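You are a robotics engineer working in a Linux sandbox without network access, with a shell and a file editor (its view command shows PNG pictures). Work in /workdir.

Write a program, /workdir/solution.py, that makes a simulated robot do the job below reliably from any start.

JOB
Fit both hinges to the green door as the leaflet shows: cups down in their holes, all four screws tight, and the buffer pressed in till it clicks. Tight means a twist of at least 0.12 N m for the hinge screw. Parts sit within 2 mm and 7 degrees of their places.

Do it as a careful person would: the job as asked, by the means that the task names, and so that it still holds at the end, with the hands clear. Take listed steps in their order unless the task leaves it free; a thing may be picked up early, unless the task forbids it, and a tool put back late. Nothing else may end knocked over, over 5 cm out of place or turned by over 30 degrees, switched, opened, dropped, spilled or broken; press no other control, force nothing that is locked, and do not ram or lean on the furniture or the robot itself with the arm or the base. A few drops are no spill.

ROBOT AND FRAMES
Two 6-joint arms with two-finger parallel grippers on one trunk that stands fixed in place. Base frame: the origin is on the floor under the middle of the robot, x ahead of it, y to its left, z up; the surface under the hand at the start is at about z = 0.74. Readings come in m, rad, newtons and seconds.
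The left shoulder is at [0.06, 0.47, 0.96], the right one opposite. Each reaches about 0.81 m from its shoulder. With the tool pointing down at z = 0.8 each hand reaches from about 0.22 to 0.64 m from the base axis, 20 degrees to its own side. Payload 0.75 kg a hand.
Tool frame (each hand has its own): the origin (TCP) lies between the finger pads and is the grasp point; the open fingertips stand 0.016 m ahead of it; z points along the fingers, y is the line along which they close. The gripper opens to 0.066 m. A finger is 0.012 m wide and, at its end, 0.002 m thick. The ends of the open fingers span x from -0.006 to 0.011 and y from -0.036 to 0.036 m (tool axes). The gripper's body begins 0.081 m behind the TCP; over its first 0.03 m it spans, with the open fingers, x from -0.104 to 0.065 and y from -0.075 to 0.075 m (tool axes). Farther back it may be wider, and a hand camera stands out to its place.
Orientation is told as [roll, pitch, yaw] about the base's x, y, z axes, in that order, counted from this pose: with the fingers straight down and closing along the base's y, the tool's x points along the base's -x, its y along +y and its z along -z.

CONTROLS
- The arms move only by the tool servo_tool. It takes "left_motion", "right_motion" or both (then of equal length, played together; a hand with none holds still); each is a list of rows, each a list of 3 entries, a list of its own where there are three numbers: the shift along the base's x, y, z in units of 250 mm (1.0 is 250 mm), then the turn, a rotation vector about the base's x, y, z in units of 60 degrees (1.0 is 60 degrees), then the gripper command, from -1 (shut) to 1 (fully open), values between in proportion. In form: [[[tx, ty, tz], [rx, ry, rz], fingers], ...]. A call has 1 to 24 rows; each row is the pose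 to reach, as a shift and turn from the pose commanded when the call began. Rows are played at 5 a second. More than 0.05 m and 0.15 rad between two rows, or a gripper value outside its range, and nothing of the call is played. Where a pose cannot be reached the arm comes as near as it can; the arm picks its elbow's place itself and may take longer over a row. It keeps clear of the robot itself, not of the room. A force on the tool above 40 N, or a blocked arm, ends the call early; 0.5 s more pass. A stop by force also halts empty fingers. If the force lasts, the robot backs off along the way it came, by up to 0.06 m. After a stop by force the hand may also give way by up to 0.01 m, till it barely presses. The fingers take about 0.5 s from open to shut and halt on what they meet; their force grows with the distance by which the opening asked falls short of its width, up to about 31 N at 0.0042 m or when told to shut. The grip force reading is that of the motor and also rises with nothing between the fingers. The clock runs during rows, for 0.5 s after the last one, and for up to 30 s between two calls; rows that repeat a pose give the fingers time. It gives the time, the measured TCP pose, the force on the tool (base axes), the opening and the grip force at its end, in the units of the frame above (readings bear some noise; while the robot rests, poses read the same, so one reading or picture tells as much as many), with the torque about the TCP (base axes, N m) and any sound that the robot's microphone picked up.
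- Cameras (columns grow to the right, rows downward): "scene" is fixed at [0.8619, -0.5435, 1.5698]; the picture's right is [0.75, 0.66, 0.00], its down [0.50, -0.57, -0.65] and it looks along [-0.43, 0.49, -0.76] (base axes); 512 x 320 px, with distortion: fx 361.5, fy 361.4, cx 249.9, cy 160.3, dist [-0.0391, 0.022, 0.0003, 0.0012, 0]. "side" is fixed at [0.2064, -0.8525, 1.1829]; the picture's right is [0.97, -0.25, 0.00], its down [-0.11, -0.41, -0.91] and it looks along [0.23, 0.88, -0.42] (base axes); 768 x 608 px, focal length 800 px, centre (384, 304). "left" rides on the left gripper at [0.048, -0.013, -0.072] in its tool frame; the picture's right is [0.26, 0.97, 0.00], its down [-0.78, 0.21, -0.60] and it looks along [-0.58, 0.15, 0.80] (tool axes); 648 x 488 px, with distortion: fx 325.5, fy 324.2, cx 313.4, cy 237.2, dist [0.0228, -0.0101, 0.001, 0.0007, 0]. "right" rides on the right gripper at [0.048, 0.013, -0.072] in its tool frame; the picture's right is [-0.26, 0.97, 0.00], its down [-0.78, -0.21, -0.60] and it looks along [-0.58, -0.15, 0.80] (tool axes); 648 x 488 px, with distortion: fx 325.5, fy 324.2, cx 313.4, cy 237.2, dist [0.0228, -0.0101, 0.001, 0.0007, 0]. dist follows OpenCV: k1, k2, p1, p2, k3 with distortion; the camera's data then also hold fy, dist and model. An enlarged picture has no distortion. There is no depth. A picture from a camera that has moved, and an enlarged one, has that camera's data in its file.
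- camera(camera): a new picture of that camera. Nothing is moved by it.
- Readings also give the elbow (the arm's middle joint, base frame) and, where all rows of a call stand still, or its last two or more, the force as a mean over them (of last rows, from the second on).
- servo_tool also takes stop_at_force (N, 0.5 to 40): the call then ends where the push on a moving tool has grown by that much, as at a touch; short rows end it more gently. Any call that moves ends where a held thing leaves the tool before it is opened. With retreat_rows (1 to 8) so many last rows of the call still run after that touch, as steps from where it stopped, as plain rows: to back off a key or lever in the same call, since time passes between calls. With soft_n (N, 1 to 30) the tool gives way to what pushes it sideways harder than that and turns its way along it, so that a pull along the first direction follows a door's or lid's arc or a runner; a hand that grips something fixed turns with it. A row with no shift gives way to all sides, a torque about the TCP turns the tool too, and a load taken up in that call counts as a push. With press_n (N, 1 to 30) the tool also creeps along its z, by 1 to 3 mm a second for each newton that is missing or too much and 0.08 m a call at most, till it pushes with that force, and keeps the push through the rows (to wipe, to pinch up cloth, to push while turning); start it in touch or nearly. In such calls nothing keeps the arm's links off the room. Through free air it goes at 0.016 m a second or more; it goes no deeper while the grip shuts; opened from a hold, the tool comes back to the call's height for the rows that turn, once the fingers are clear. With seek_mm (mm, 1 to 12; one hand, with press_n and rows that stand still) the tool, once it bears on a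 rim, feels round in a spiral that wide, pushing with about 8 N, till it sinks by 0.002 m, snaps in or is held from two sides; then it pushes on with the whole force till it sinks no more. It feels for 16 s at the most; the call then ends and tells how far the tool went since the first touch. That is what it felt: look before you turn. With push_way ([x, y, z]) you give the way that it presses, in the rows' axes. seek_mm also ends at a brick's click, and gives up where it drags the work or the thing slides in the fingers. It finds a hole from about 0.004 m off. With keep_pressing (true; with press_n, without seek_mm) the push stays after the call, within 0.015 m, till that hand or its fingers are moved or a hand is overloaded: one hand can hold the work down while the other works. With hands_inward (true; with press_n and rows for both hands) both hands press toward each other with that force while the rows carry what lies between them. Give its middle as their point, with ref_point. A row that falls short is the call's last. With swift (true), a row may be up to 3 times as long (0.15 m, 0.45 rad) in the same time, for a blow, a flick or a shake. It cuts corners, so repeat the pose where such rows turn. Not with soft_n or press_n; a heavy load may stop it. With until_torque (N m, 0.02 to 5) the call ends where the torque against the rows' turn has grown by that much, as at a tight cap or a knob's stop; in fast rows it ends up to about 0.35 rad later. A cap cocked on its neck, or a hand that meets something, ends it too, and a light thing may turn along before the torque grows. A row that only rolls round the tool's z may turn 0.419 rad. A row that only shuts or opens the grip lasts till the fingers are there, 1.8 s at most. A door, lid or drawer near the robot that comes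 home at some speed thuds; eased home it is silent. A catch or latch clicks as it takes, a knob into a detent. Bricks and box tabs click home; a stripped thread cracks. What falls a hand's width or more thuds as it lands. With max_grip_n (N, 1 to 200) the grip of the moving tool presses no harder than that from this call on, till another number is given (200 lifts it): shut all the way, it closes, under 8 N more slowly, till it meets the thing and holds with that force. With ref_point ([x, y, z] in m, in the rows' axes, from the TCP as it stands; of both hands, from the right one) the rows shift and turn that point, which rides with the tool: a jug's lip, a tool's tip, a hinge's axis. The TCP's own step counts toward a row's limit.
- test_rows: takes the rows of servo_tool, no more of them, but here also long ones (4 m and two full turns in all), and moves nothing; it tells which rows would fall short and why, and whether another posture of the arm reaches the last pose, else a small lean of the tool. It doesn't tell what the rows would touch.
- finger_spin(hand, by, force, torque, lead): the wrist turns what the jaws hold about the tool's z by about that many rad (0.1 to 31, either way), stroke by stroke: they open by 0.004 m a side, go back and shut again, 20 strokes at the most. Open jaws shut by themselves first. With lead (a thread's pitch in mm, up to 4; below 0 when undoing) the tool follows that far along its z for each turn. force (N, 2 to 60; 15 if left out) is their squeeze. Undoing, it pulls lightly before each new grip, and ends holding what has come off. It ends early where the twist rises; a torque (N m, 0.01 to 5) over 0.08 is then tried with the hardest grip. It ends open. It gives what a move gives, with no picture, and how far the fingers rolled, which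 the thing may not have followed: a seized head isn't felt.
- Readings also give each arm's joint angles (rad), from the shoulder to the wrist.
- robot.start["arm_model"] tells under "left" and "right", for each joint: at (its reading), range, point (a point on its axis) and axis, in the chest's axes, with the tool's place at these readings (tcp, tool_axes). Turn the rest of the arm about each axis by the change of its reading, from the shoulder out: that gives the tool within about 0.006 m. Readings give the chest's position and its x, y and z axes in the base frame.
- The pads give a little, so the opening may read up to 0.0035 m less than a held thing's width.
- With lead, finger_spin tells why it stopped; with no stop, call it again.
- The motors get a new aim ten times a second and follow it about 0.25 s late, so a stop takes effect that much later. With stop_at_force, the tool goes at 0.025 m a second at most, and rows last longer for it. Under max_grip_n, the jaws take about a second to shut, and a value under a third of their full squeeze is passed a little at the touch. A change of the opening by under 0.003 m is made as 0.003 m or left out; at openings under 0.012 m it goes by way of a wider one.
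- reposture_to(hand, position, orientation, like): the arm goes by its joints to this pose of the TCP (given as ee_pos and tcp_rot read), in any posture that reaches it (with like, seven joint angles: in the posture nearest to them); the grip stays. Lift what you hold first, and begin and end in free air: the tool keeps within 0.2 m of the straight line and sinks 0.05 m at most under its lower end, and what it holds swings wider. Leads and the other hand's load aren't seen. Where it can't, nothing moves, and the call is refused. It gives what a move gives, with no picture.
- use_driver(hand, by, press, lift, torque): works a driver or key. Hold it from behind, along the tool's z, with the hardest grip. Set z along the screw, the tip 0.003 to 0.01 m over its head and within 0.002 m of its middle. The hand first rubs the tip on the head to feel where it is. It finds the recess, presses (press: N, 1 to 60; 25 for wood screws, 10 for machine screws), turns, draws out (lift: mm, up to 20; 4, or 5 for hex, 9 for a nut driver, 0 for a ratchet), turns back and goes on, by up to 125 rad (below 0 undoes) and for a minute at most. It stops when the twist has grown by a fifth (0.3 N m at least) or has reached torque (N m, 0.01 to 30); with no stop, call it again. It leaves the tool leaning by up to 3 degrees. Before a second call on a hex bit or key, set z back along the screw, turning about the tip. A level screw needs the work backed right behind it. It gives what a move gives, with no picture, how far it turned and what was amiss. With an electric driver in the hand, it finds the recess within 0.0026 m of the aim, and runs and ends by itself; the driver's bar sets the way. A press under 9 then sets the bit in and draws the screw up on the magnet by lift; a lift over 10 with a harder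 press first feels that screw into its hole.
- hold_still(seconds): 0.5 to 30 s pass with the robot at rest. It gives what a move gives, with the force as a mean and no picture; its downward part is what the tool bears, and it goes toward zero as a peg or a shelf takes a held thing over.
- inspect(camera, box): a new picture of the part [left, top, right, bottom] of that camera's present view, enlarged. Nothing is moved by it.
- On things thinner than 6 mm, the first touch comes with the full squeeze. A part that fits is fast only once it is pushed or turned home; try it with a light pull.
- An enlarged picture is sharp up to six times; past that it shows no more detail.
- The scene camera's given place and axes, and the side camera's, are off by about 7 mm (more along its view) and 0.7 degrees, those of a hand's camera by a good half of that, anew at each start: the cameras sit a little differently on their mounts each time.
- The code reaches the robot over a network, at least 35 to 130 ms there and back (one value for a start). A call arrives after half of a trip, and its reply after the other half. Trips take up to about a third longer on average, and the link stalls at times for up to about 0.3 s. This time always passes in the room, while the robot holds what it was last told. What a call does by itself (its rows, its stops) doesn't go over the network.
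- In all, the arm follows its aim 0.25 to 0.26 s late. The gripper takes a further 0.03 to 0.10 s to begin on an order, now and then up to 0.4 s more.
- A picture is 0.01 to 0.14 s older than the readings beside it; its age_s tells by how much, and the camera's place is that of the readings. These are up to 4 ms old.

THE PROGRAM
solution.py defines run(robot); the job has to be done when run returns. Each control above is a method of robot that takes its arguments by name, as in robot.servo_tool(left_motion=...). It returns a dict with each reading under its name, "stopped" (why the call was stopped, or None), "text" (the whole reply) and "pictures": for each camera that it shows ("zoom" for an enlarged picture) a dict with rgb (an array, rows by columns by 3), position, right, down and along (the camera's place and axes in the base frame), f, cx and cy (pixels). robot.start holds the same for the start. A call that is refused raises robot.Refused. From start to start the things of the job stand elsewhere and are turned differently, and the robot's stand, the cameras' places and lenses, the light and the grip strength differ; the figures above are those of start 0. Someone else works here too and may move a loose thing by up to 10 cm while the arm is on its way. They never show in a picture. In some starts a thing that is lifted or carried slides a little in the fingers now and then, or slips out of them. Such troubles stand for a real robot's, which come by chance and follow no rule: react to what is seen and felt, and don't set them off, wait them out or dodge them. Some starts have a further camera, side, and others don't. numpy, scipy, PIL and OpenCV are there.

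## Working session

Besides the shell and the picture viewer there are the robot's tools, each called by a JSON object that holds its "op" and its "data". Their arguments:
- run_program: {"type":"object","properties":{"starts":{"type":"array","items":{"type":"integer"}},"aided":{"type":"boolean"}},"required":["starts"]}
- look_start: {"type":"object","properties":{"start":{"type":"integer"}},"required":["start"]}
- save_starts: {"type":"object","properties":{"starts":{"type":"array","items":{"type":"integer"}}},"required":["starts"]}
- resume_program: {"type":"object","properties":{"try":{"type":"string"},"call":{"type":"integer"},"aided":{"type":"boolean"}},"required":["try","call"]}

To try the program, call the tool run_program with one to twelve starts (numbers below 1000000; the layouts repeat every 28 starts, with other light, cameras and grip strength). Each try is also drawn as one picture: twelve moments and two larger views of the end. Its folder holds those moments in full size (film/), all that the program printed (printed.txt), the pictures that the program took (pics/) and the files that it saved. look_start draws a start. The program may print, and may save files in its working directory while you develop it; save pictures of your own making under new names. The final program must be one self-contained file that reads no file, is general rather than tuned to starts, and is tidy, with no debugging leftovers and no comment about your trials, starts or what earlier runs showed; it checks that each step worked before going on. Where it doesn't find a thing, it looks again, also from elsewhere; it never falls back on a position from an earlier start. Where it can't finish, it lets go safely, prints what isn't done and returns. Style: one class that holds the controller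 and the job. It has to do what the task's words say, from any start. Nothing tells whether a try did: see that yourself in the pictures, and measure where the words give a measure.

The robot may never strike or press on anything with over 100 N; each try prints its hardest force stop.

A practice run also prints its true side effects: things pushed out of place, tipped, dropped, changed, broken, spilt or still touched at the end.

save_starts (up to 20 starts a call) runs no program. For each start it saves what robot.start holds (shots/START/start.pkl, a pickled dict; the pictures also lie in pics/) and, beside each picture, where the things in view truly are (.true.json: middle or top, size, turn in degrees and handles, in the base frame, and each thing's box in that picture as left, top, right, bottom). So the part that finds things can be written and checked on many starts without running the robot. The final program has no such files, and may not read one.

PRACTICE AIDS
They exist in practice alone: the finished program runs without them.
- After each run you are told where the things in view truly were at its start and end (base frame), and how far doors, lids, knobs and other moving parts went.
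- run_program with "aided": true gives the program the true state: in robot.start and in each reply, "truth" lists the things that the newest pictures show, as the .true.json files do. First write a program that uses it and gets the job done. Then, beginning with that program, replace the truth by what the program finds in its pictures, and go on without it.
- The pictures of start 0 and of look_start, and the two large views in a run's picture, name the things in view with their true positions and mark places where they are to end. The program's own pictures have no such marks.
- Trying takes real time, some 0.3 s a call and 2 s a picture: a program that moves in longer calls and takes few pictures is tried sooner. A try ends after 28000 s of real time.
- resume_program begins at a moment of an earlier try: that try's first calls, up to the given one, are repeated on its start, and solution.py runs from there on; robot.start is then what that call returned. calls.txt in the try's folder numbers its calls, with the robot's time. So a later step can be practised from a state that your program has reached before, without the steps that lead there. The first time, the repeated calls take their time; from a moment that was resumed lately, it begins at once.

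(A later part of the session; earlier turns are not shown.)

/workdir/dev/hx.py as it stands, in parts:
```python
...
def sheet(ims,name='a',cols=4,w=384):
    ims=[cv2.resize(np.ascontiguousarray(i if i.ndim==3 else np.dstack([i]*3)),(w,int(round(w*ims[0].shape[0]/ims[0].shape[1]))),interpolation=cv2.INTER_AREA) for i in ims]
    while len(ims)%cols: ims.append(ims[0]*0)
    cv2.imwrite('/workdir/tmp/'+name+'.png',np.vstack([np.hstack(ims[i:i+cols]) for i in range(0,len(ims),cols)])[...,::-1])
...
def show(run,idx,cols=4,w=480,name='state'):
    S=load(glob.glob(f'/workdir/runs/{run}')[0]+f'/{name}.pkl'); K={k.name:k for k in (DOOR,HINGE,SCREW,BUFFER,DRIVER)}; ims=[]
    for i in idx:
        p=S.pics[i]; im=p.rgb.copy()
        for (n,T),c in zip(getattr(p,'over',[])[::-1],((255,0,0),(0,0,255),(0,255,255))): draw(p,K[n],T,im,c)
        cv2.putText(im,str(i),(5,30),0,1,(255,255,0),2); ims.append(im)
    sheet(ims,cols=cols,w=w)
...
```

```bash
cd /workdir; cat src/f_handle.py src/g_job.py dev/hx.py dev/exp.py solution.py
```

```text
    # ---- choosing grips

    def grip_costs(self, thing, poses, lift, boxes):
        """Postures and costs, by arm, pose and grip, for taking or leaving a thing at some poses."""
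        kind = thing.kind
        tools = runs(kind, poses[:, None] @ np.array([grip.tool for grip in kind.grips]), lift)
        balls = hand_balls(kind.grips[-1].opening)
        joints, cost = zip(*(self.postures(arm, tools, balls, boxes) for arm in self.arms))
        return np.array(joints), np.array(cost)

    def free_places(self, thing):
        """Poses in which a thing can be laid on the door, and the risk of each."""
        kind = thing.kind
        places, risk = map(np.array, zip(*((self.door.pose @ resting(kind, rz(angle) @ kind.rests[k], x, y, 0), risk)
                                           for x, y in SPOTS for angle in circle(16) for k, risk in kind.places.items())))
        hulls = spread(places, kind.hull)
        free = np.all([box_distance(hulls, *box).min(1) > 0.03 for box in self.obstacles(thing, self.door)], 0)
        return places[free], risk[free]

    def prospects(self, thing, targets, lift):
        """Places on the door to lay a thing down, and the cost still to come from each place and each grip."""
        kind, boxes = thing.kind, self.obstacles(thing)
        own = np.array([grip.cost for grip in kind.grips])
        direct = self.grip_costs(thing, np.array(targets), lift, boxes)[1].min(1)
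        direct[:, [not grip.fine for grip in kind.grips]] = np.inf
        places, risk = self.free_places(thing)
        cost = self.grip_costs(thing, places, kind.lift, None)[1]
        balls = hand_balls(kind.grips[0].opening)
        for k, grip in enumerate(kind.grips):
            heights = (places @ grip.tool)[:, 2] @ np.c_[balls[:, :3], np.ones(len(balls))].T - balls[:, 3]
            cost[:, :, k] += shortfall(heights.min(1) + 0.004 - TABLE - BOARD, 0.014, 0.003)
        from_grip = direct
        for _ in range(3):
            from_place = (cost + own + from_grip[:, None]).min((0, 2)) + risk + REGRIP
            from_grip = np.minimum(direct, (cost + from_place[:, None]).min(1))
        return places, from_place, from_grip + own

    def choose_grip(self, thing, from_grip):
        """The arm, the grip, the tool's pose and the drawn-back posture with which to take a thing."""
        poses, extra = stances(thing)
        joints, cost = self.grip_costs(thing, poses, self.lift(thing), self.obstacles(thing))
        cost = cost + from_grip[:, None] + extra[:, None] + thing.misses * self.rng.random(cost.shape) / 2
        a, p, g = np.unravel_index(cost.argmin(), cost.shape)
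        if not np.isfinite(cost[a, p, g]):
            raise RuntimeError(f"no grip brings the {thing.kind.name} to its place")
        return self.arms[a], thing.kind.grips[g], poses[p] @ thing.kind.grips[g].tool, joints[a, p, g, 1]

    def choose_pose(self, arm, poses, lift, extra=0.0):
        """Cost, pose and lifted posture of the best of some poses for the held thing."""
        tools = runs(arm.held.kind, np.array(poses) @ inv(arm.grip.hold), lift)
        joints, cost = self.postures(arm, tools, hand_balls(arm.grip.opening), self.obstacles())
        best = np.argmin(cost + extra)
        return (cost + extra)[best], poses[best], joints[best, 2]

    def lift(self, thing):
        """How far a thing has to rise to come free."""
        return DRAW if thing.kind is DRIVER and thing.pose[2, 2] > 0.9 else thing.kind.lift

    # ---- taking and leaving things

    def holder(self, thing):
        return next((arm for arm in self.arms if arm.held is thing), None)

    def take(self, thing, from_grip):
        """Grip a thing and lift it; nothing is taken if the last look shows it elsewhere."""
        kind = thing.kind
        arm, grip, planned, joints = self.choose_grip(thing, from_grip)
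        self.travel(arm, joints, grip.opening)
        middle = carry(thing.pose, kind.middle)
        if not self.refine(self.picture(arm, middle, 1.3 * kind.size + 0.015), thing):
            thing.misses += 1
            self.line(arm, shift(0, 0, 0.03) @ self.tool(arm))
            return self.find_again(thing)
        goal = min(stances(thing)[0] @ grip.tool, key=lambda tool: norm(offset(tool, planned)[3:]))
        if norm(offset(goal, planned, grip.point) * np.repeat([1, 0.05], 3)) > 0.012:
            return
        way = goal[:3, 2] if kind.size > 0.05 else -UP
        short = shift(-way * (0.012 if kind.size < 0.05 else 0.02)) @ goal
        self.line(arm, short)
        self.settle(arm, short, grip.point, way, tries=2)
        self.arrive(arm, goal, grip.point, way, 0.002 * (kind.size < 0.05))
        self.fingers(arm, 0)
        if not kind.widths[0] < self.width(arm) < kind.widths[1]:
            thing.misses += 1
            self.fingers(arm, grip.opening)
            self.line(arm, shift(0, 0, 0.01) @ goal @ shift(0, 0, -kind.back))
            return
        slip = untwist(shift(-grip.point) @ inv(self.tool(arm)) @ goal @ shift(grip.point)) * [0, 1, 0, 1, 0, 1]
        arm.grip = Record(**vars(grip), width=self.width(arm),
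                          hold=shift(grip.point) @ twist(slip) @ shift(-grip.point) @ inv(grip.tool))
        arm.held, thing.seat = thing, None
        self.line(arm, shift(0, 0, self.lift(thing)) @ self.tool(arm))
        self.check_hold(arm)

    def check_hold(self, arm):
        """See how the held thing sits in the fingers; returns whether that could be seen."""
        kind, tool = arm.held.kind, self.tool(arm)
        pose = tool @ arm.grip.hold
        picture = self.picture(arm, carry(pose, kind.middle), 1.3 * kind.size + 0.015)
        if kind.round:
            picture.blinds = []
        about = picture.tool @ shift(arm.grip.point)
        doubt = [0.15, 0.25, 0.15, 0.002, 0.0007, 0.002] if kind.round else [0.02, 0.05, 0.02, 0.003, 0.0005, 0.003]
        fit = track(picture, kind, pose, doubt, np.array([4, 3, 2, 1.3, 0.8, 0.6]) * kind.reach, about)
        arm.held.score = fit.score
        if fit.score > kind.least:
            arm.grip.hold = inv(picture.tool) @ fit.pose
        return fit.score > kind.least

    def let_go(self, arm):
        """Open the fingers and draw the hand back."""
        thing, tool = arm.held, self.tool(arm)
        thing.pose, arm.held = tool @ arm.grip.hold, None
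        self.fingers(arm, arm.grip.opening)
        self.line(arm, shift(0, 0, 0.004) @ tool @ shift(0, 0, -thing.kind.back))

    def set_down(self, arm, pose, joints):
        """Lay the held thing down, let it go and see how it has come to rest."""
        thing = arm.held
        self.travel(arm, joints)
        goal, point = pose @ inv(arm.grip.hold), carry(arm.grip.hold, thing.kind.middle)
        self.line(arm, shift(0, 0, 0.008) @ goal)
        self.settle(arm, shift(0, 0, 0.008) @ goal, point, tries=1)
        self.dab(arm, goal, point, deep=0.003)
        self.let_go(arm)
        if not self.refine(self.picture(arm, carry(pose, thing.kind.middle), 1.3 * thing.kind.size + 0.015), thing):
            self.line(arm, shift(0, 0, 0.03) @ self.tool(arm))
            self.find_again(thing)

    def bring(self, thing, targets, lift):
        """Get a thing into a hand that can put it at one of some poses, laying it down between as needed."""
        for _ in range(10):
            arm = self.holder(thing)
            if arm and arm.grip.fine:
                cost, pose, joints = self.choose_pose(arm, targets(), lift)
                if cost < REGRIP:
                    return arm, pose
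            places, from_place, from_grip = self.prospects(thing, targets(), lift)
            if not arm:
                self.take(thing, from_grip)
                continue
            detour, place, over = self.choose_pose(arm, places, thing.kind.lift, from_place)
            if arm.grip.fine and np.isfinite(cost) and cost < detour:
                return arm, pose
            if not np.isfinite(detour):
                _, place, over = self.choose_pose(arm, places, thing.kind.lift)
            self.set_down(arm, place, over)
        raise RuntimeError(f"the {thing.kind.name} does not come into a grip that serves")

    def approach(self, arm, pose, lift, place, radius):
        """Carry the held thing to just over a pose on the door, looking at a place there on the way.

        Returns the pose as it is after that look.
        """
        over, hold = shift(0, 0, lift) @ pose @ inv(arm.grip.hold), arm.grip.hold
        steps = np.array([[0, 0, 0]] + [carry(rz(angle), [far, 0, up]) for far in (0.03, 0.06, 0.09, 0.12)
                                        for up in (0, 0.02) for angle in circle(12)])
        tools = np.array([[shift(step) @ over, over] for step in steps])
        joints, cost = self.postures(arm, tools, self.balls(arm), self.obstacles())
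        solids = finger_solids(np.eye(4), arm.grip.width) + [planes @ inv(hold) for planes in arm.held.kind.planes]
        camera, ring = arm.mount @ CAMERA[arm.name], place + lathe((radius / MM, 0), sides=8)
        for i, tool in enumerate(tools[:, 0]):
            points = carry(inv(tool), ring)
            x, y, z = carry(inv(camera), points).T
            cost[i] += 10 * norm(steps[i]) + 4 * np.mean(hidden(points, camera[:3, 3], solids) | (abs(x) > 0.85 * z) | (abs(y) > 0.65 * z))
        self.travel(arm, joints[cost.argmin(), 0])
        local = inv(self.door.pose) @ pose
        if not self.fit_door(self.picture(arm, place, 0.05 + 3 * radius), place):
            self.find_door()
            raise RuntimeError("the door was not where it had been")
        return self.door.pose @ local

    # ---- the steps

    def seated(self, hinge, cup):
        """Look at a hinge from above; returns whether its cup is down in the hole, and how far it is turned."""
        place = carry(self.door.pose, cup[:3, 3])
        arm = self.look_from_above(place + 0.01 * UP, (20, 10, 30, 40, 50), but=hinge)
        picture = self.picture(arm, place + 0.015 * UP, 0.13)
        if not self.fit_door(picture, place):
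            self.find_door()
            return False, 0
        fit = self.follow_edges(picture, hinge, self.door.pose @ cup, [0.03, 0.03, 0.06, 0.002, 0.002, 0.003], (4, 3, 2, 1, 0.6))
        error = untwist(inv(self.door.pose @ cup) @ fit.pose)
        hinge.score, hinge.error = fit.score, error
        if fit.score < HINGE.least or norm(error[:2]) > 0.04 or norm(error[3:]) > 0.003:
            self.find_again(hinge)
            return False, 0
        hinge.pose = self.door.pose @ cup @ rz(error[2])
        return True, error[2]

    def fit_hinge(self, hinge, cup):
        """Put a hinge's cup down into its hole, the arm toward the door's edge."""
        arm, pose = self.bring(hinge, lambda: [self.door.pose @ cup], HINGE.lift)
        pose = self.approach(arm, pose, HINGE.lift, pose[:3, 3], 0.018)
        goal, point = pose @ inv(arm.grip.hold), carry(arm.grip.hold, [0, 0, -CUP_DEPTH])
        self.line(arm, shift(0, 0, HINGE.lift) @ goal)
        self.settle(arm, shift(0, 0, CUP_DEPTH + 0.005) @ goal, point)
        for aside in [0 * UP] * 2 + [carry(rz(angle), [far, 0, 0]) for far, count in ((0.0025, 6), (0.005, 10)) for angle in circle(count)]:
            if self.dab(arm, shift(aside + CUP_DEPTH * UP) @ goal, point, deep=0.007)[2] < -0.004:
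                self.dab(arm, shift(aside) @ goal, point, deep=0.004)
                break
        else:
            self.line(arm, shift(0, 0, HINGE.lift) @ goal)
            self.set_aside(arm)
            raise RuntimeError("the cup does not find its hole")
        self.let_go(arm)
        down, turned = self.seated(hinge, cup)
        if not down or abs(turned) > 1.6 * DEG:
            raise RuntimeError("the hinge does not sit right")
        hinge.seat = inv(self.door.pose) @ hinge.pose

    def set_aside(self, arm):
        """Lay the held thing down on the door wherever that is easy."""
        places, risk = self.free_places(arm.held)
        self.set_down(arm, *self.choose_pose(arm, places, arm.held.kind.lift, risk)[1:])

import pickle,time,json,glob,traceback,os
from sol import *
import sol
np.set_printoptions(linewidth=200,suppress=True,precision=2)
def sheet(ims,name='a',cols=4,w=384):
    ims=[cv2.resize(np.ascontiguousarray(i if i.ndim==3 else np.dstack([i]*3)),(w,int(round(w*ims[0].shape[0]/ims[0].shape[1]))),interpolation=cv2.INTER_AREA) for i in ims]
    while len(ims)%cols: ims.append(ims[0]*0)
    cv2.imwrite('/workdir/tmp/'+name+'.png',np.vstack([np.hstack(ims[i:i+cols]) for i in range(0,len(ims),cols)])[...,::-1])
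def log(*a):
    with open('log.txt','a') as f: print(*a,file=f)
def save(n,o): pickle.dump(o,open(n+'.pkl','wb'))
def load(n): return pickle.load(open(n,'rb'))
def start_no(): return int(os.getcwd().split('start')[-1])
def truths(s):
    th={}
    for f in glob.glob(f'/workdir/shots/{s%28}/pics/*.true.json'):
        for t in json.load(open(f))['things']: th[(t['name'],tuple(t['centre']))]=t
    return list(th.values())
def offline(V):
    F=Fitter.__new__(Fitter); F.things=[]; F.door=F.unseen=None; F.rng=np.random.default_rng(0)
    F.arms=[Record(name=n,side=s,bias=np.zeros(6),mount=np.eye(4),views=v,held=None,opening=OPEN,trim=np.zeros(6)) for (n,s),v in zip(SIDES.items(),V)]; return F
def draw(p,kind,T,im=None,col=(255,0,0)):
    im=p.rgb.copy() if im is None else im
    for u in edges(p,kind,T)[1]:
        if abs(u).max()<3000: cv2.circle(im,tuple(u.round().astype(int).tolist()),1,col,-1)
    return im
def true_pose(t):
    c=np.array(t['centre']); n=t['name']
    if n=='concealed hinge': K,A=HINGE,rz((t['yaw']+90)*DEG)@ry(t['tilt']*DEG)
    elif n=='hinge screw': K,A=SCREW,rz(t['yaw']*DEG)@ry(t['tilt']*DEG)
    elif n=='door buffer': K,A=BUFFER,rz(t['yaw']*DEG)@ry(t['tilt']*DEG)
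    elif n=='electric cross screwdriver': return DRIVER,shift(c-[0,0,.153])@rz((t['yaw']+90)*DEG)
    elif n=='hinge block': return HINGE_BLOCK,shift(c[:2],TABLE)@rz((t['yaw']+90)*DEG)
    elif n=='screw block': return SCREW_BLOCK,shift(c[:2],TABLE)@rz((t['yaw']+90)*DEG)
    elif n=='wall unit door': return DOOR,shift(c[:2],TABLE+BOARD)@rz((t['yaw']+90)*DEG)
    else: return None,None
    return K,shift(c-carry(A,K.middle))@A
class Dev(Fitter):
    """harness: remembers truths and pictures"""
    def __init__(s,robot):
        s.th={}; s.pics=[]; s.n=0; super().__init__(robot); s.t0=time.time()
    def call(s,c,**a):
        r=super().call(c,**a); s.n+=1
        if c=='inspect' and 'truth' in r: s.now=r['truth']
        return r
    def picture(s,arm,point=None,size=None):
        p=super().picture(arm,point,size); s.pics.append(p); p.truth=getattr(s,'now',[]); p.point=point; p.arm=arm.name; p.n=s.n; return p
    def err(s,thing,truth=None):
        c=[(norm(carry(T,K.middle)-carry(thing.pose,K.middle)),T,t) for t in (truth or s.pics[-1].truth) for K,T in [true_pose(t)] if K is thing.kind]
        if not c: return 'no truth'
        d,T,t=min(c,key=lambda c:c[0]); K=thing.kind
        ang=np.arccos(np.clip(T[:3,2]@thing.pose[:3,2],-1,1))/DEG
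        return '%s d=%s axis %.1f yaw %.1f (tilt %s)'%(K.name,((carry(thing.pose,K.middle)-carry(T,K.middle))*1e3).round(1),ang,((heading(thing.pose)-heading(T))/DEG+180)%360-180,t['tilt'])
    def dump(s,name='state'):
        for p in s.pics: p.cache={}
        save(name,Record(arms=s.arms,things=s.things,door=s.door,pics=s.pics,driver=s.driver,block=s.block,n=s.n))
def relink(S):
    K={k.name:k for k in (DOOR,HINGE,SCREW,BUFFER,DRIVER,TOOL_BLOCK,HINGE_BLOCK,SCREW_BLOCK,LEAFLET)}
    for t in S.things+[S.door]: t.kind=K[t.kind.name]
    return S
import functools
def traced(cls,*names):
    for n in names:
        def mk(f,n):
            def g(s,*a,**k):
                r=f(s,*a,**k); getattr(s,'on_'+n)(r,*a,**k); return r
            return g
        setattr(cls,n,mk(getattr(cls,n),n))
def mm(v): return (np.asarray(v)*1e3).round(1)
class Trace(Dev):
    verbose=True
    def lg(s,*a): log('%3d'%s.n,*a)
    def tag(s,*items):
        s.pics[-1].over=getattr(s.pics[-1],'over',[])+[(k.name,T) for k,T in items if T is not None]
    def on_examine(s,r,arm,thing,point,*a):
        s.tag((thing.kind,thing.pose))
        if not r or s.unseen is None and len(s.things)>11: s.lg('examine',thing.kind.name,mm(point).round(),r,'%.2f'%thing.score)
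    def on_refine(s,r,p,thing): s.tag((thing.kind,thing.pose)); s.lg('refine',thing.kind.name,r,'%.2f'%thing.score,'pic',len(s.pics)-1)
    def on_check_hold(s,r,arm):
        s.tag((arm.held.kind,s.pics[-1].tool@arm.grip.hold)); x=untwist(shift(-arm.grip.point)@arm.grip.hold@arm.grip.tool@shift(arm.grip.point))
        s.lg('hold',r,'%.2f'%arm.held.score,'w %.1f'%(s.width(arm)*1e3),(x[:3]/DEG).round(1),mm(x[3:]),'pic',len(s.pics)-1)
    def on_fit_door(s,r,*a): s.tag((DOOR,s.door.pose)); s.lg('door',r,'%.2f'%s.door.score,mm(s.door.pose[:2,3]),'%.2f'%(heading(s.door.pose)/DEG),'pic',len(s.pics)-1)
    def on_choose_grip(s,r,thing,fg): arm,g,T,q=r; s.lg('grip',thing.kind.name,arm.name,'fine' if g.fine else 'rough','z',g.tool[:3,2].round(2),'x',g.tool[:3,0].round(1),'q',q.round(1))
    def on_dab(s,r,arm,goal,point,way=None,deep=0,**k):
        if s.verbose: s.lg('   dab',mm(r),'deep',deep,s.readings.get('sounds') or '')
    def on_set_down(s,r,arm,pose,q): s.lg('set down',mm(pose[:3,3]).round())
    def on_seated(s,r,h,cup): s.tag((HINGE,h.pose)); e=getattr(h,'error',np.zeros(6)); s.lg('seated',r[0],'%.2f'%h.score,(e[:3]/DEG).round(1),mm(e[3:]),[ (t['centre'],t['yaw'],t['tilt']) for t in s.pics[-1].truth if t['name'] in ('concealed hinge','wall unit door')])
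    def restore(s,path):
        S=relink(load(path)); lens=[a.lens for a in s.arms]
        s.arms,s.things,s.door,s.driver,s.block,s.n=S.arms,S.things,S.door,S.driver,S.block,S.n
    def __init__(s,robot):
        if 'left' not in robot.start.get('pictures',{}): robot.start.setdefault('pictures',{}).update(left=None,right=None)
        super().__init__(robot)
    def check(s,name):
        pics,s.pics=s.pics,[]; s.dump(name); s.pics=pics; s.lg('CHECKPOINT',name)
traced(Trace,'examine','refine','check_hold','fit_door','choose_grip','dab','set_down','seated')
def show(run,idx,cols=4,w=480,name='state'):
    S=load(glob.glob(f'/workdir/runs/{run}')[0]+f'/{name}.pkl'); K={k.name:k for k in (DOOR,HINGE,SCREW,BUFFER,DRIVER)}; ims=[]
    for i in idx:
        p=S.pics[i]; im=p.rgb.copy()
        for (n,T),c in zip(getattr(p,'over',[])[::-1],((255,0,0),(0,0,255),(0,255,255))): draw(p,K[n],T,im,c)
        cv2.putText(im,str(i),(5,30),0,1,(255,255,0),2); ims.append(im)
    sheet(ims,cols=cols,w=w)
def revive(run,name='state'):
    S=relink(load(glob.glob(f'/workdir/runs/{run}')[0]+f'/{name}.pkl'))
    F=offline([[],[]]); F.arms,F.things,F.door,F.driver,F.block,F.unseen=S.arms,S.things,S.door,S.driver,S.block,None
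    F.joints=lambda arm:PARKED; F.pics=S.pics; return F
from hx import *
def run(robot):
    F=Trace(robot)
    try:
        F.survey(); F.check('c0')
        H=sorted([t for t in F.things if t.kind is HINGE],key=lambda t:t.pose[1,3])
        for h,c in zip(H,CUPS):
            for k in range(3):
                try: F.fit_hinge(h,c); break
                except RuntimeError as e: F.lg('FAIL',e)
        F.check('c1')
    except Exception: log(traceback.format_exc()[-900:])
    log(F.n,'calls',time.time()-F.t0,F.readings['t']); F.dump()
import sys; sys.path.insert(0,'/workdir/dev')
exec(open('/workdir/dev/exp.py').read())
```

```bash
cd /workdir; ls runs | tail -12; ls runs/030_start9 runs/035_start9; cat runs/030_start9/log.txt 2>/dev/null | head -60; cat dev/rig.py
```

```text
032_start106
032_start108
033_start113
033_start116
033_start118
033_start120
033_start129
033_start137
034_start113
034_start118
034_start129
035_start9
runs/030_start9:
calls.txt
film
film.png
log.txt
pics
printed.txt
solution.py

runs/035_start9:
c0.pkl
c1.pkl
calls.txt
film
film.png
log.txt
pics
printed.txt
solution.py
state.pkl
start [-2.73  1.68 31.42] [([0.599, -0.142, 0.766], -133.0, 0)] [([0.598, -0.138, 0.789], 0.4)] 94.4 F [-2.6, -3.5, -0.9] M [0.01, 0.1, 0.05] w 0.0417 5.97 times; it has an f, cx and cy 
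[ 599.64 -142.45  757.15] 0.23
[-0.52  0.15 -0.46]
hover [-0.52  0.15 23.54] [([0.599, -0.142, 0.766], -133.0, 0)] [([0.599, -0.142, 0.781], 0.4)] 103.5 F [-1.9, -1.9, -0.3] M [-0.01, 0.12, 0.05] w 0.0417 6.02 times; it has an f, cx and 
[-0.46 -0.12 -3.1 ]
dab [-0.46 -0.12 14.9 ] [([0.599, -0.142, 0.766], -133.0, 0)] [([0.599, -0.142, 0.773], 0.4)] 105.5 F [-3.7, -3.6, 0.7] M [-0.14, 0.24, 0.0] w 0.0417 5.96 times; it has an f, cx and cy
6 [-0.11  0.13 15.13] [([0.599, -0.142, 0.766], -133.0, 0)] [([0.6, -0.142, 0.773], 0.4)] 107.0 F [-1.8, -1.3, 0.9] M [-0.12, 0.15, -0.02] w 0.0417 5.97 times; it has an f, cx and 
10 [-0.41 -0.26 14.79] [([0.599, -0.142, 0.766], -135.0, 0)] [([0.599, -0.142, 0.773], 0.4)] 108.4 F [-1.2, -1.5, 2.7] M [-0.1, 0.17, -0.02] w 0.0417 5.96 times; it has an f, cx and c
14 [ 0.03 -0.27 14.04] [([0.599, -0.142, 0.765], 129.0, 0)] [([0.599, -0.142, 0.772], -96.3)] 109.9 F [-2.7, -0.8, 5.1] M [-0.1, 0.26, 0.01] w 0.0417 6.02 times; it has an f, cx and cy
18 [-0.21 -0.48 12.75] [([0.599, -0.142, 0.764], -117.0, 0)] [([0.599, -0.142, 0.77], -343.6)] 111.3 F [3.5, 1.6, 4.6] M [0.18, -0.44, 0.01] w 0.0417 5.96 times; it has an f, cx and cy 
22 [-0.7  -0.47 10.07] [([0.599, -0.142, 0.761], 125.0, 0)] [([0.599, -0.142, 0.768], -824.3)] 112.8 F [2.7, 1.5, 8.3] M [0.18, -0.37, 0.01] w 0.0417 6.02 times; it has an f, cx and cy 
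22 [-0.93 -0.74  6.85] [([0.599, -0.142, 0.758], -110.0, 0)] [([0.599, -0.142, 0.764], -1423.2)] 114.2 F [1.7, 0.3, 8.0] M [0.2, -0.39, 0.04] w 0.0417 6.02 times; it has an f, cx and cy o
26 [-0.45 -0.58  3.09] [([0.599, -0.142, 0.755], 134.0, 0)] [([0.599, -0.142, 0.761], -1959.9)] 115.9 F [-1.2, -2.1, 11.4] M [-0.1, 0.08, 0.76] w 0.0417 5.96 times; it has an f, cx and c
26 [ 0.18 -0.35  2.94] [([0.599, -0.142, 0.755], 134.0, 0)] [([0.599, -0.142, 0.761], -1959.3)] 117.3 F [-1.7, -0.8, 14.5] M [-0.16, 0.07, 0.02] w 0.0417 5.96 times; it has an f, cx and 
26 [ 0.18 -0.42  2.93] [([0.599, -0.142, 0.755], 134.0, 0)] [([0.599, -0.142, 0.761], -1959.3)] 118.8 F [-2.3, -1.0, 14.3] M [-0.11, 0.12, 0.14] w 0.0417 5.96 times; it has an f, cx and 
26 [ 0.28 -0.45  2.92] [([0.599, -0.142, 0.755], 134.0, 0)] [([0.599, -0.142, 0.761], -1959.3)] 120.2 F [-2.1, -0.8, 14.3] M [-0.15, 0.1, 0.06] w 0.0417 5.96 times; it has an f, cx and c
up [-0.04  0.21 16.28] [([0.598, -0.143, 0.755], 134.0, 0)] [([0.6, -0.142, 0.774], -1959.3)] 121.6 F [3.3, 2.8, -7.5] M [0.02, -0.01, -0.06] w 0.0417 5.97 times; it has an f, cx and c
from calib import *
class TArm(Arm):
    def __init__(s,bot,h,th):
        super().__init__(bot,h); s.th=th; s.corr=np.zeros(6); s.grip=bot.grip[h]
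    def qt(s): return s.q()+s.th[:6]
    def T(s): return fk(s.h,s.qt())
    def follow(s,qs,hold=1,**k):
        "true joint vectors"
        cs=[q-s.th[:6]-s.sag(q) for q in qs]; out=[]; prev=s.cmd; pc=near(s.h,s.cmd,s.q())
        for c in cs:
            X=fk(s.h,c); n=int(max(1,np.ceil(np.linalg.norm((X-prev)[:3,3])/.045),np.ceil(np.linalg.norm(lg(X[:3,:3]@prev[:3,:3].T))/.135)))
            out+=[pc+(c-pc)*f for f in np.arange(1,n+1)/n]; prev=X; pc=c
        return s.play(out+[out[-1]]*hold,**k)
    def jmove(s,q,step=.07,**k):
        q0=s.qt(); n=int(np.ceil(abs(q-q0).max()/step)); return s.follow([q0+(q-q0)*f for f in np.arange(1,n+1)/n],**k)
    def line(s,T,step=.02,astep=.08,**k):
        q=s.qt(); C=fk(s.h,q); d=(T-C)[:3,3]; r=lg(T[:3,:3]@C[:3,:3].T); n=int(max(1,np.ceil(np.linalg.norm(d)/step),np.ceil(np.linalg.norm(r)/astep))); qs=[]
        for f in np.arange(1,n+1)/n:
            q=near(s.h,T_(rv(r*f)@C[:3,:3],C[:3,3]+d*f),q); qs.append(q)
        return s.follow(qs,**k)
    def up(s,dz,**k): T=s.T(); T[2,3]+=dz; return s.line(T,**k)
    def sol(s,T,margin=.05):
        S=ik(s.h,T,margin); q=s.qt(); return min(S,key=lambda x:abs(x-q).sum()) if S else None
    def go(s,T,**k): return s.jmove(s.sol(T),**k)
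    def pinv(s,q,pt):
        W=np.array([1,1,1,.05,.05,.05]); J=jac(s.h,q,pt)*W[:,None]; return np.linalg.solve(J.T@J+np.eye(6)*.012**2,J.T)*W
    def dab(s,T,pt=(0,0,0),way=(0,0,-1),lift=.004,gain=.6,deep=0.,**k):
        way=np.asarray(way,float); q=near(s.h,T,s.qt()); K=s.pinv(q,pt); v=K[:,:3]@way; sg=np.where(v>-.15,1,-1); B=s.band(q)
        c=q-s.th[:6]-s.sag(q)+sg*B+s.corr; back=c-v*lift-sg*(2*B+.003)
        s.play([back,back,c-v*lift,c-v*lift/2]+[c+v*deep*f for f in np.linspace(0,1,1+int(np.ceil(deep/.003)))],**k)
        C=s.T(); e=np.r_[ap(T,pt)-ap(C,pt),lg(T[:3,:3]@C[:3,:3].T)]; e0=e.copy()
        if deep: e[:3]-=way*(e[:3]@way)
        s.corr+=gain*K@e; return -e0[:3]*1e3
    def fine(s,T,pt=(0,0,0),tol=.7,n=6,log=None,**k):
        for i in range(n):
            e=s.dab(T,pt,gain=(1,.7,.5,.4)[min(i,3)],**k)
            if log is not None: log.append(e)
            if np.linalg.norm(e)<tol: break
        return e
    def hand(s,w,n=4,**k):
        s.grip=float(np.clip(w/.033-1,-1,1)); return s.b.call('servo_tool',**{s.h+'_motion':[[[0,0,0],[0,0,0],s.grip]]*n},**k)
    def fix(s,p):
        p['q']=readq(s.h,p,s.q()); p['T']=cam_of(s.h,p['q'],s.th); p['tool']=fk(s.h,p['q']+s.th[:6]); p['h']=s.h; p['width']=s.b.last[s.h+'_width']; return p
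    def pic(s): return s.fix(s.b.call('camera',camera=s.h)['pictures'][s.h])
    def zoom(s,P,size):
        p=dict(s.b.r.start0[s.h]); T=cam_of(s.h,s.q(),s.th); u=proj(p,P,T)[0]; w=np.clip(p['f']*size/np.linalg.norm(P-T[:3,3]),108,600); hh=w*488/648
        x=np.clip(u[0]-w/2,0,648-w); y=np.clip(u[1]-hh/2,0,488-hh)
        return s.fix(s.b.call('inspect',camera=s.h,box=[int(x),int(y),int(x+w),int(y+hh)])['pictures']['zoom'])
def fixedzoom(b,cam,P,size):
    p=b.r.start0[cam]; T=camT(p); u=proj(p,P,T)[0]; H,W=p['rgb'].shape[:2]; w=np.clip(p['f']*size/np.linalg.norm(P-T[:3,3]),W/6,W); hh=w*H/W
    x=np.clip(u[0]-w/2,0,W-w); y=np.clip(u[1]-hh/2,0,H-hh)
    return b.call('inspect',camera=cam,box=[int(x),int(y),int(x+w),int(y+hh)])['pictures']['zoom']
def setup(robot,st):
    b=Bot(robot); th=pickle.load(open(f'/workdir/tmp/th{st}.pkl','rb')); d=pickle.load(open(f'/workdir/shots/{st}/start.pkl','rb')); robot.start0=d['pictures']
    things={}
    import glob
    for f in glob.glob(f'/workdir/shots/{st}/pics/*.true.json'):
        for t in json.load(open(f))['things']: things[(t['name'],tuple(t['centre']))]=t
    return b,TArm(b,'left',th['left']),TArm(b,'right',th['right']),[things[k] for k in sorted(things)]
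def aim(P,d,az,tilt,roll):
    R=toolR(az,tilt,roll); return T_(R,np.asarray(P)-R[:,2]*d)
def truth(b,name): return [t for t in b.last['truth'] if t['name'].startswith(name)]
```

View /workdir/start0/pics/000_scene.png

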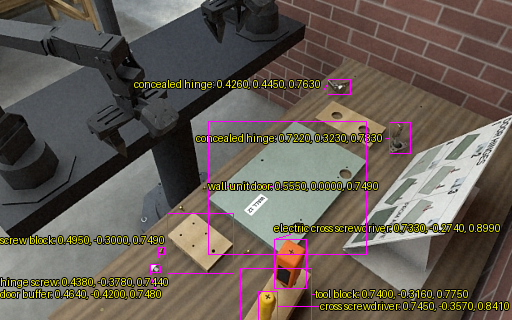

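```bash
cd /workdir; cat runs/035_start9/log.txt | cut -c1-230; cat dev/t2.py
```

```text
 71 CHECKPOINT c0
 71 grip hinge left fine z [-0.09  0.   -1.  ] x [ 1.   0.  -0.1] q [ 0.6  0.1  2.1 -0.1  0.9  0.8]
 75 refine hinge True 0.56 pic 24
 77    dab [0.3 1.8 0.5] deep 0 
 78    dab [ 1.4 -1.6  0.5] deep 0 
 79    dab [-0.5 -1.   0.6] deep 0.0 
 80    dab [-1.3  0.7 -0.6] deep 0.0 
 81    dab [ 0.4 -0.7  0.6] deep 0.0 
 84 hold True 0.71 w 17.2 [-0.7 -1.1 -0.1] [ 0.2 -0.   0.3] pic 25
 87    dab [1.1 0.5 0.3] deep 0 
 88    dab [-0.2  0.1  2.5] deep 0.003 
 91 refine hinge False 0.05 pic 26
 95 examine hinge [414.  51. 775.] True 0.68
 95 set down [414.  48. 770.]
 95 FAIL no grip brings the hinge to its place
 95 FAIL no grip brings the hinge to its place
 95 FAIL no grip brings the hinge to its place
 95 grip hinge left fine z [ 0.71  0.   -0.71] x [0.7 0.  0.7] q [-0.2  0.8  1.2  0.6  1.6  0.8]
100 refine hinge True 0.65 pic 28
102    dab [-0.   0.6  0.7] deep 0 
103    dab [ 1.1  0.6 -1.3] deep 0 
104    dab [-0.2 -0.8 -0.8] deep 0.0 
107 hold True 0.52 w 17.2 [-0.   0.3 -0.1] [-0.3 -0.1 -2.2] pic 29
111 door True 0.82 [503.1   1.2] 0.22 pic 30
113    dab [ 1.7 -0.6  0.2] deep 0 
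114    dab [0.1 2.6 0.9] deep 0 
115    dab [-2.  -3.   1.8] deep 0 
116    dab [ 1.1  0.3 -6.4] deep 0.007 
117    dab [-0.   0.7 -0. ] deep 0.004 
122 door True 0.60 [502.7   1.4] 0.49 pic 31
122 seated True 0.67 [-0.8 -0.8 -0. ] [ 0.5 -0.3 -0.6] [([0.412, 0.117, 0.781], 11.0, 90), ([0.614, 0.115, 0.789], -90.0, 0), ([0.504, 0.0, 0.749], -90.0, 0)]
122 CHECKPOINT c1
122 calls 207.52685737609863 285.4
from hx import *
ims=[]
for s in (113,118,129):
    S=relink(load(f'/workdir/runs/034_start{s}/state.pkl'))
    F=offline([[],[]]); F.door=S.door; F.things=[t for t in S.things if t.kind.flat]
    for p in S.pics:
        if getattr(p,"kind","") in ("hinge","buffer"):
            K={'hinge':HINGE,'screw':SCREW,'buffer':BUFFER}[p.kind]
            t=new(K,None); t0=time.time(); ok=F.examine(None,t,p.point,p); print(p.kind,ok,'%.2f'%t.score,(t.pose[2,:3] if ok else ''),'%.1fs'%(time.time()-t0),end=' | ')
            if ok and (K is not SCREW or s==113): ims.append(draw(p,K,t.pose))
            for K2 in ():
                if K2 is not K:
                    t=new(K2,None); K2.least,l=0,K2.least; F.examine(None,t,p.point,p); K2.least=l; print(K2.name,'%.2f'%t.score,end=' ')
            print()
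sheet(ims,cols=5,w=384)
```

```bash
cd /workdir/dev; python -c "
from hx import *
show('035_start9',[24,25,26,27,28,29,30,31])
"
```

```text
(no output)
```

View /workdir/tmp/a.png

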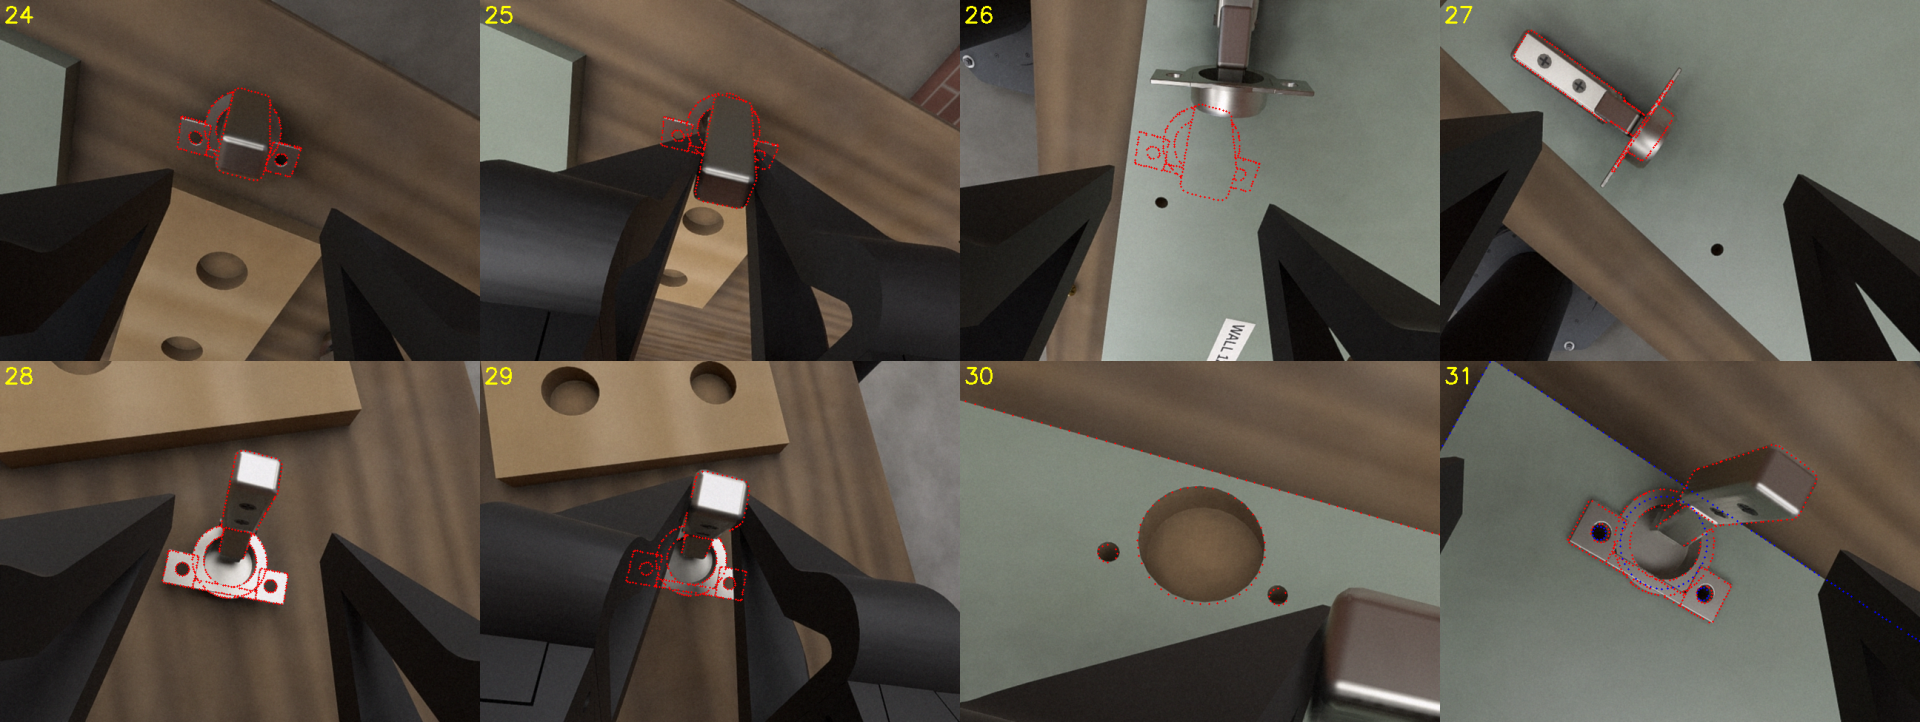

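```bash
cd /workdir/dev; ls ../runs/030_start9/pics | grep -v json | tail -30 | tr '\n' ' '; ls ../runs/029_start9/pics | grep -v json | tail -30| tr '\n' ' '; python -c "
from hx import *
f=sorted(glob.glob('/workdir/runs/030_start9/pics/*.png')); g=sorted(glob.glob('/workdir/runs/029_start9/pics/*.png'))
sheet([cv2.imread(x)[...,::-1] for x in [f[-15],f[-14],f[-13],f[-12],f[-11],f[-4],f[-2],f[-1]]],w=480)
"
```

```text
082_zoom.png 083_zoom.png 091_zoom.png 093_zoom.png 096_zoom.png 098_zoom.png 100_zoom.png 102_zoom.png 105_zoom.png 107_zoom.png 109_zoom.png 111_zoom.png 114_zoom.png 116_zoom.png 118_zoom.png 059_zoom.png 062_zoom.png 064_zoom.png 080_zoom.png 
```

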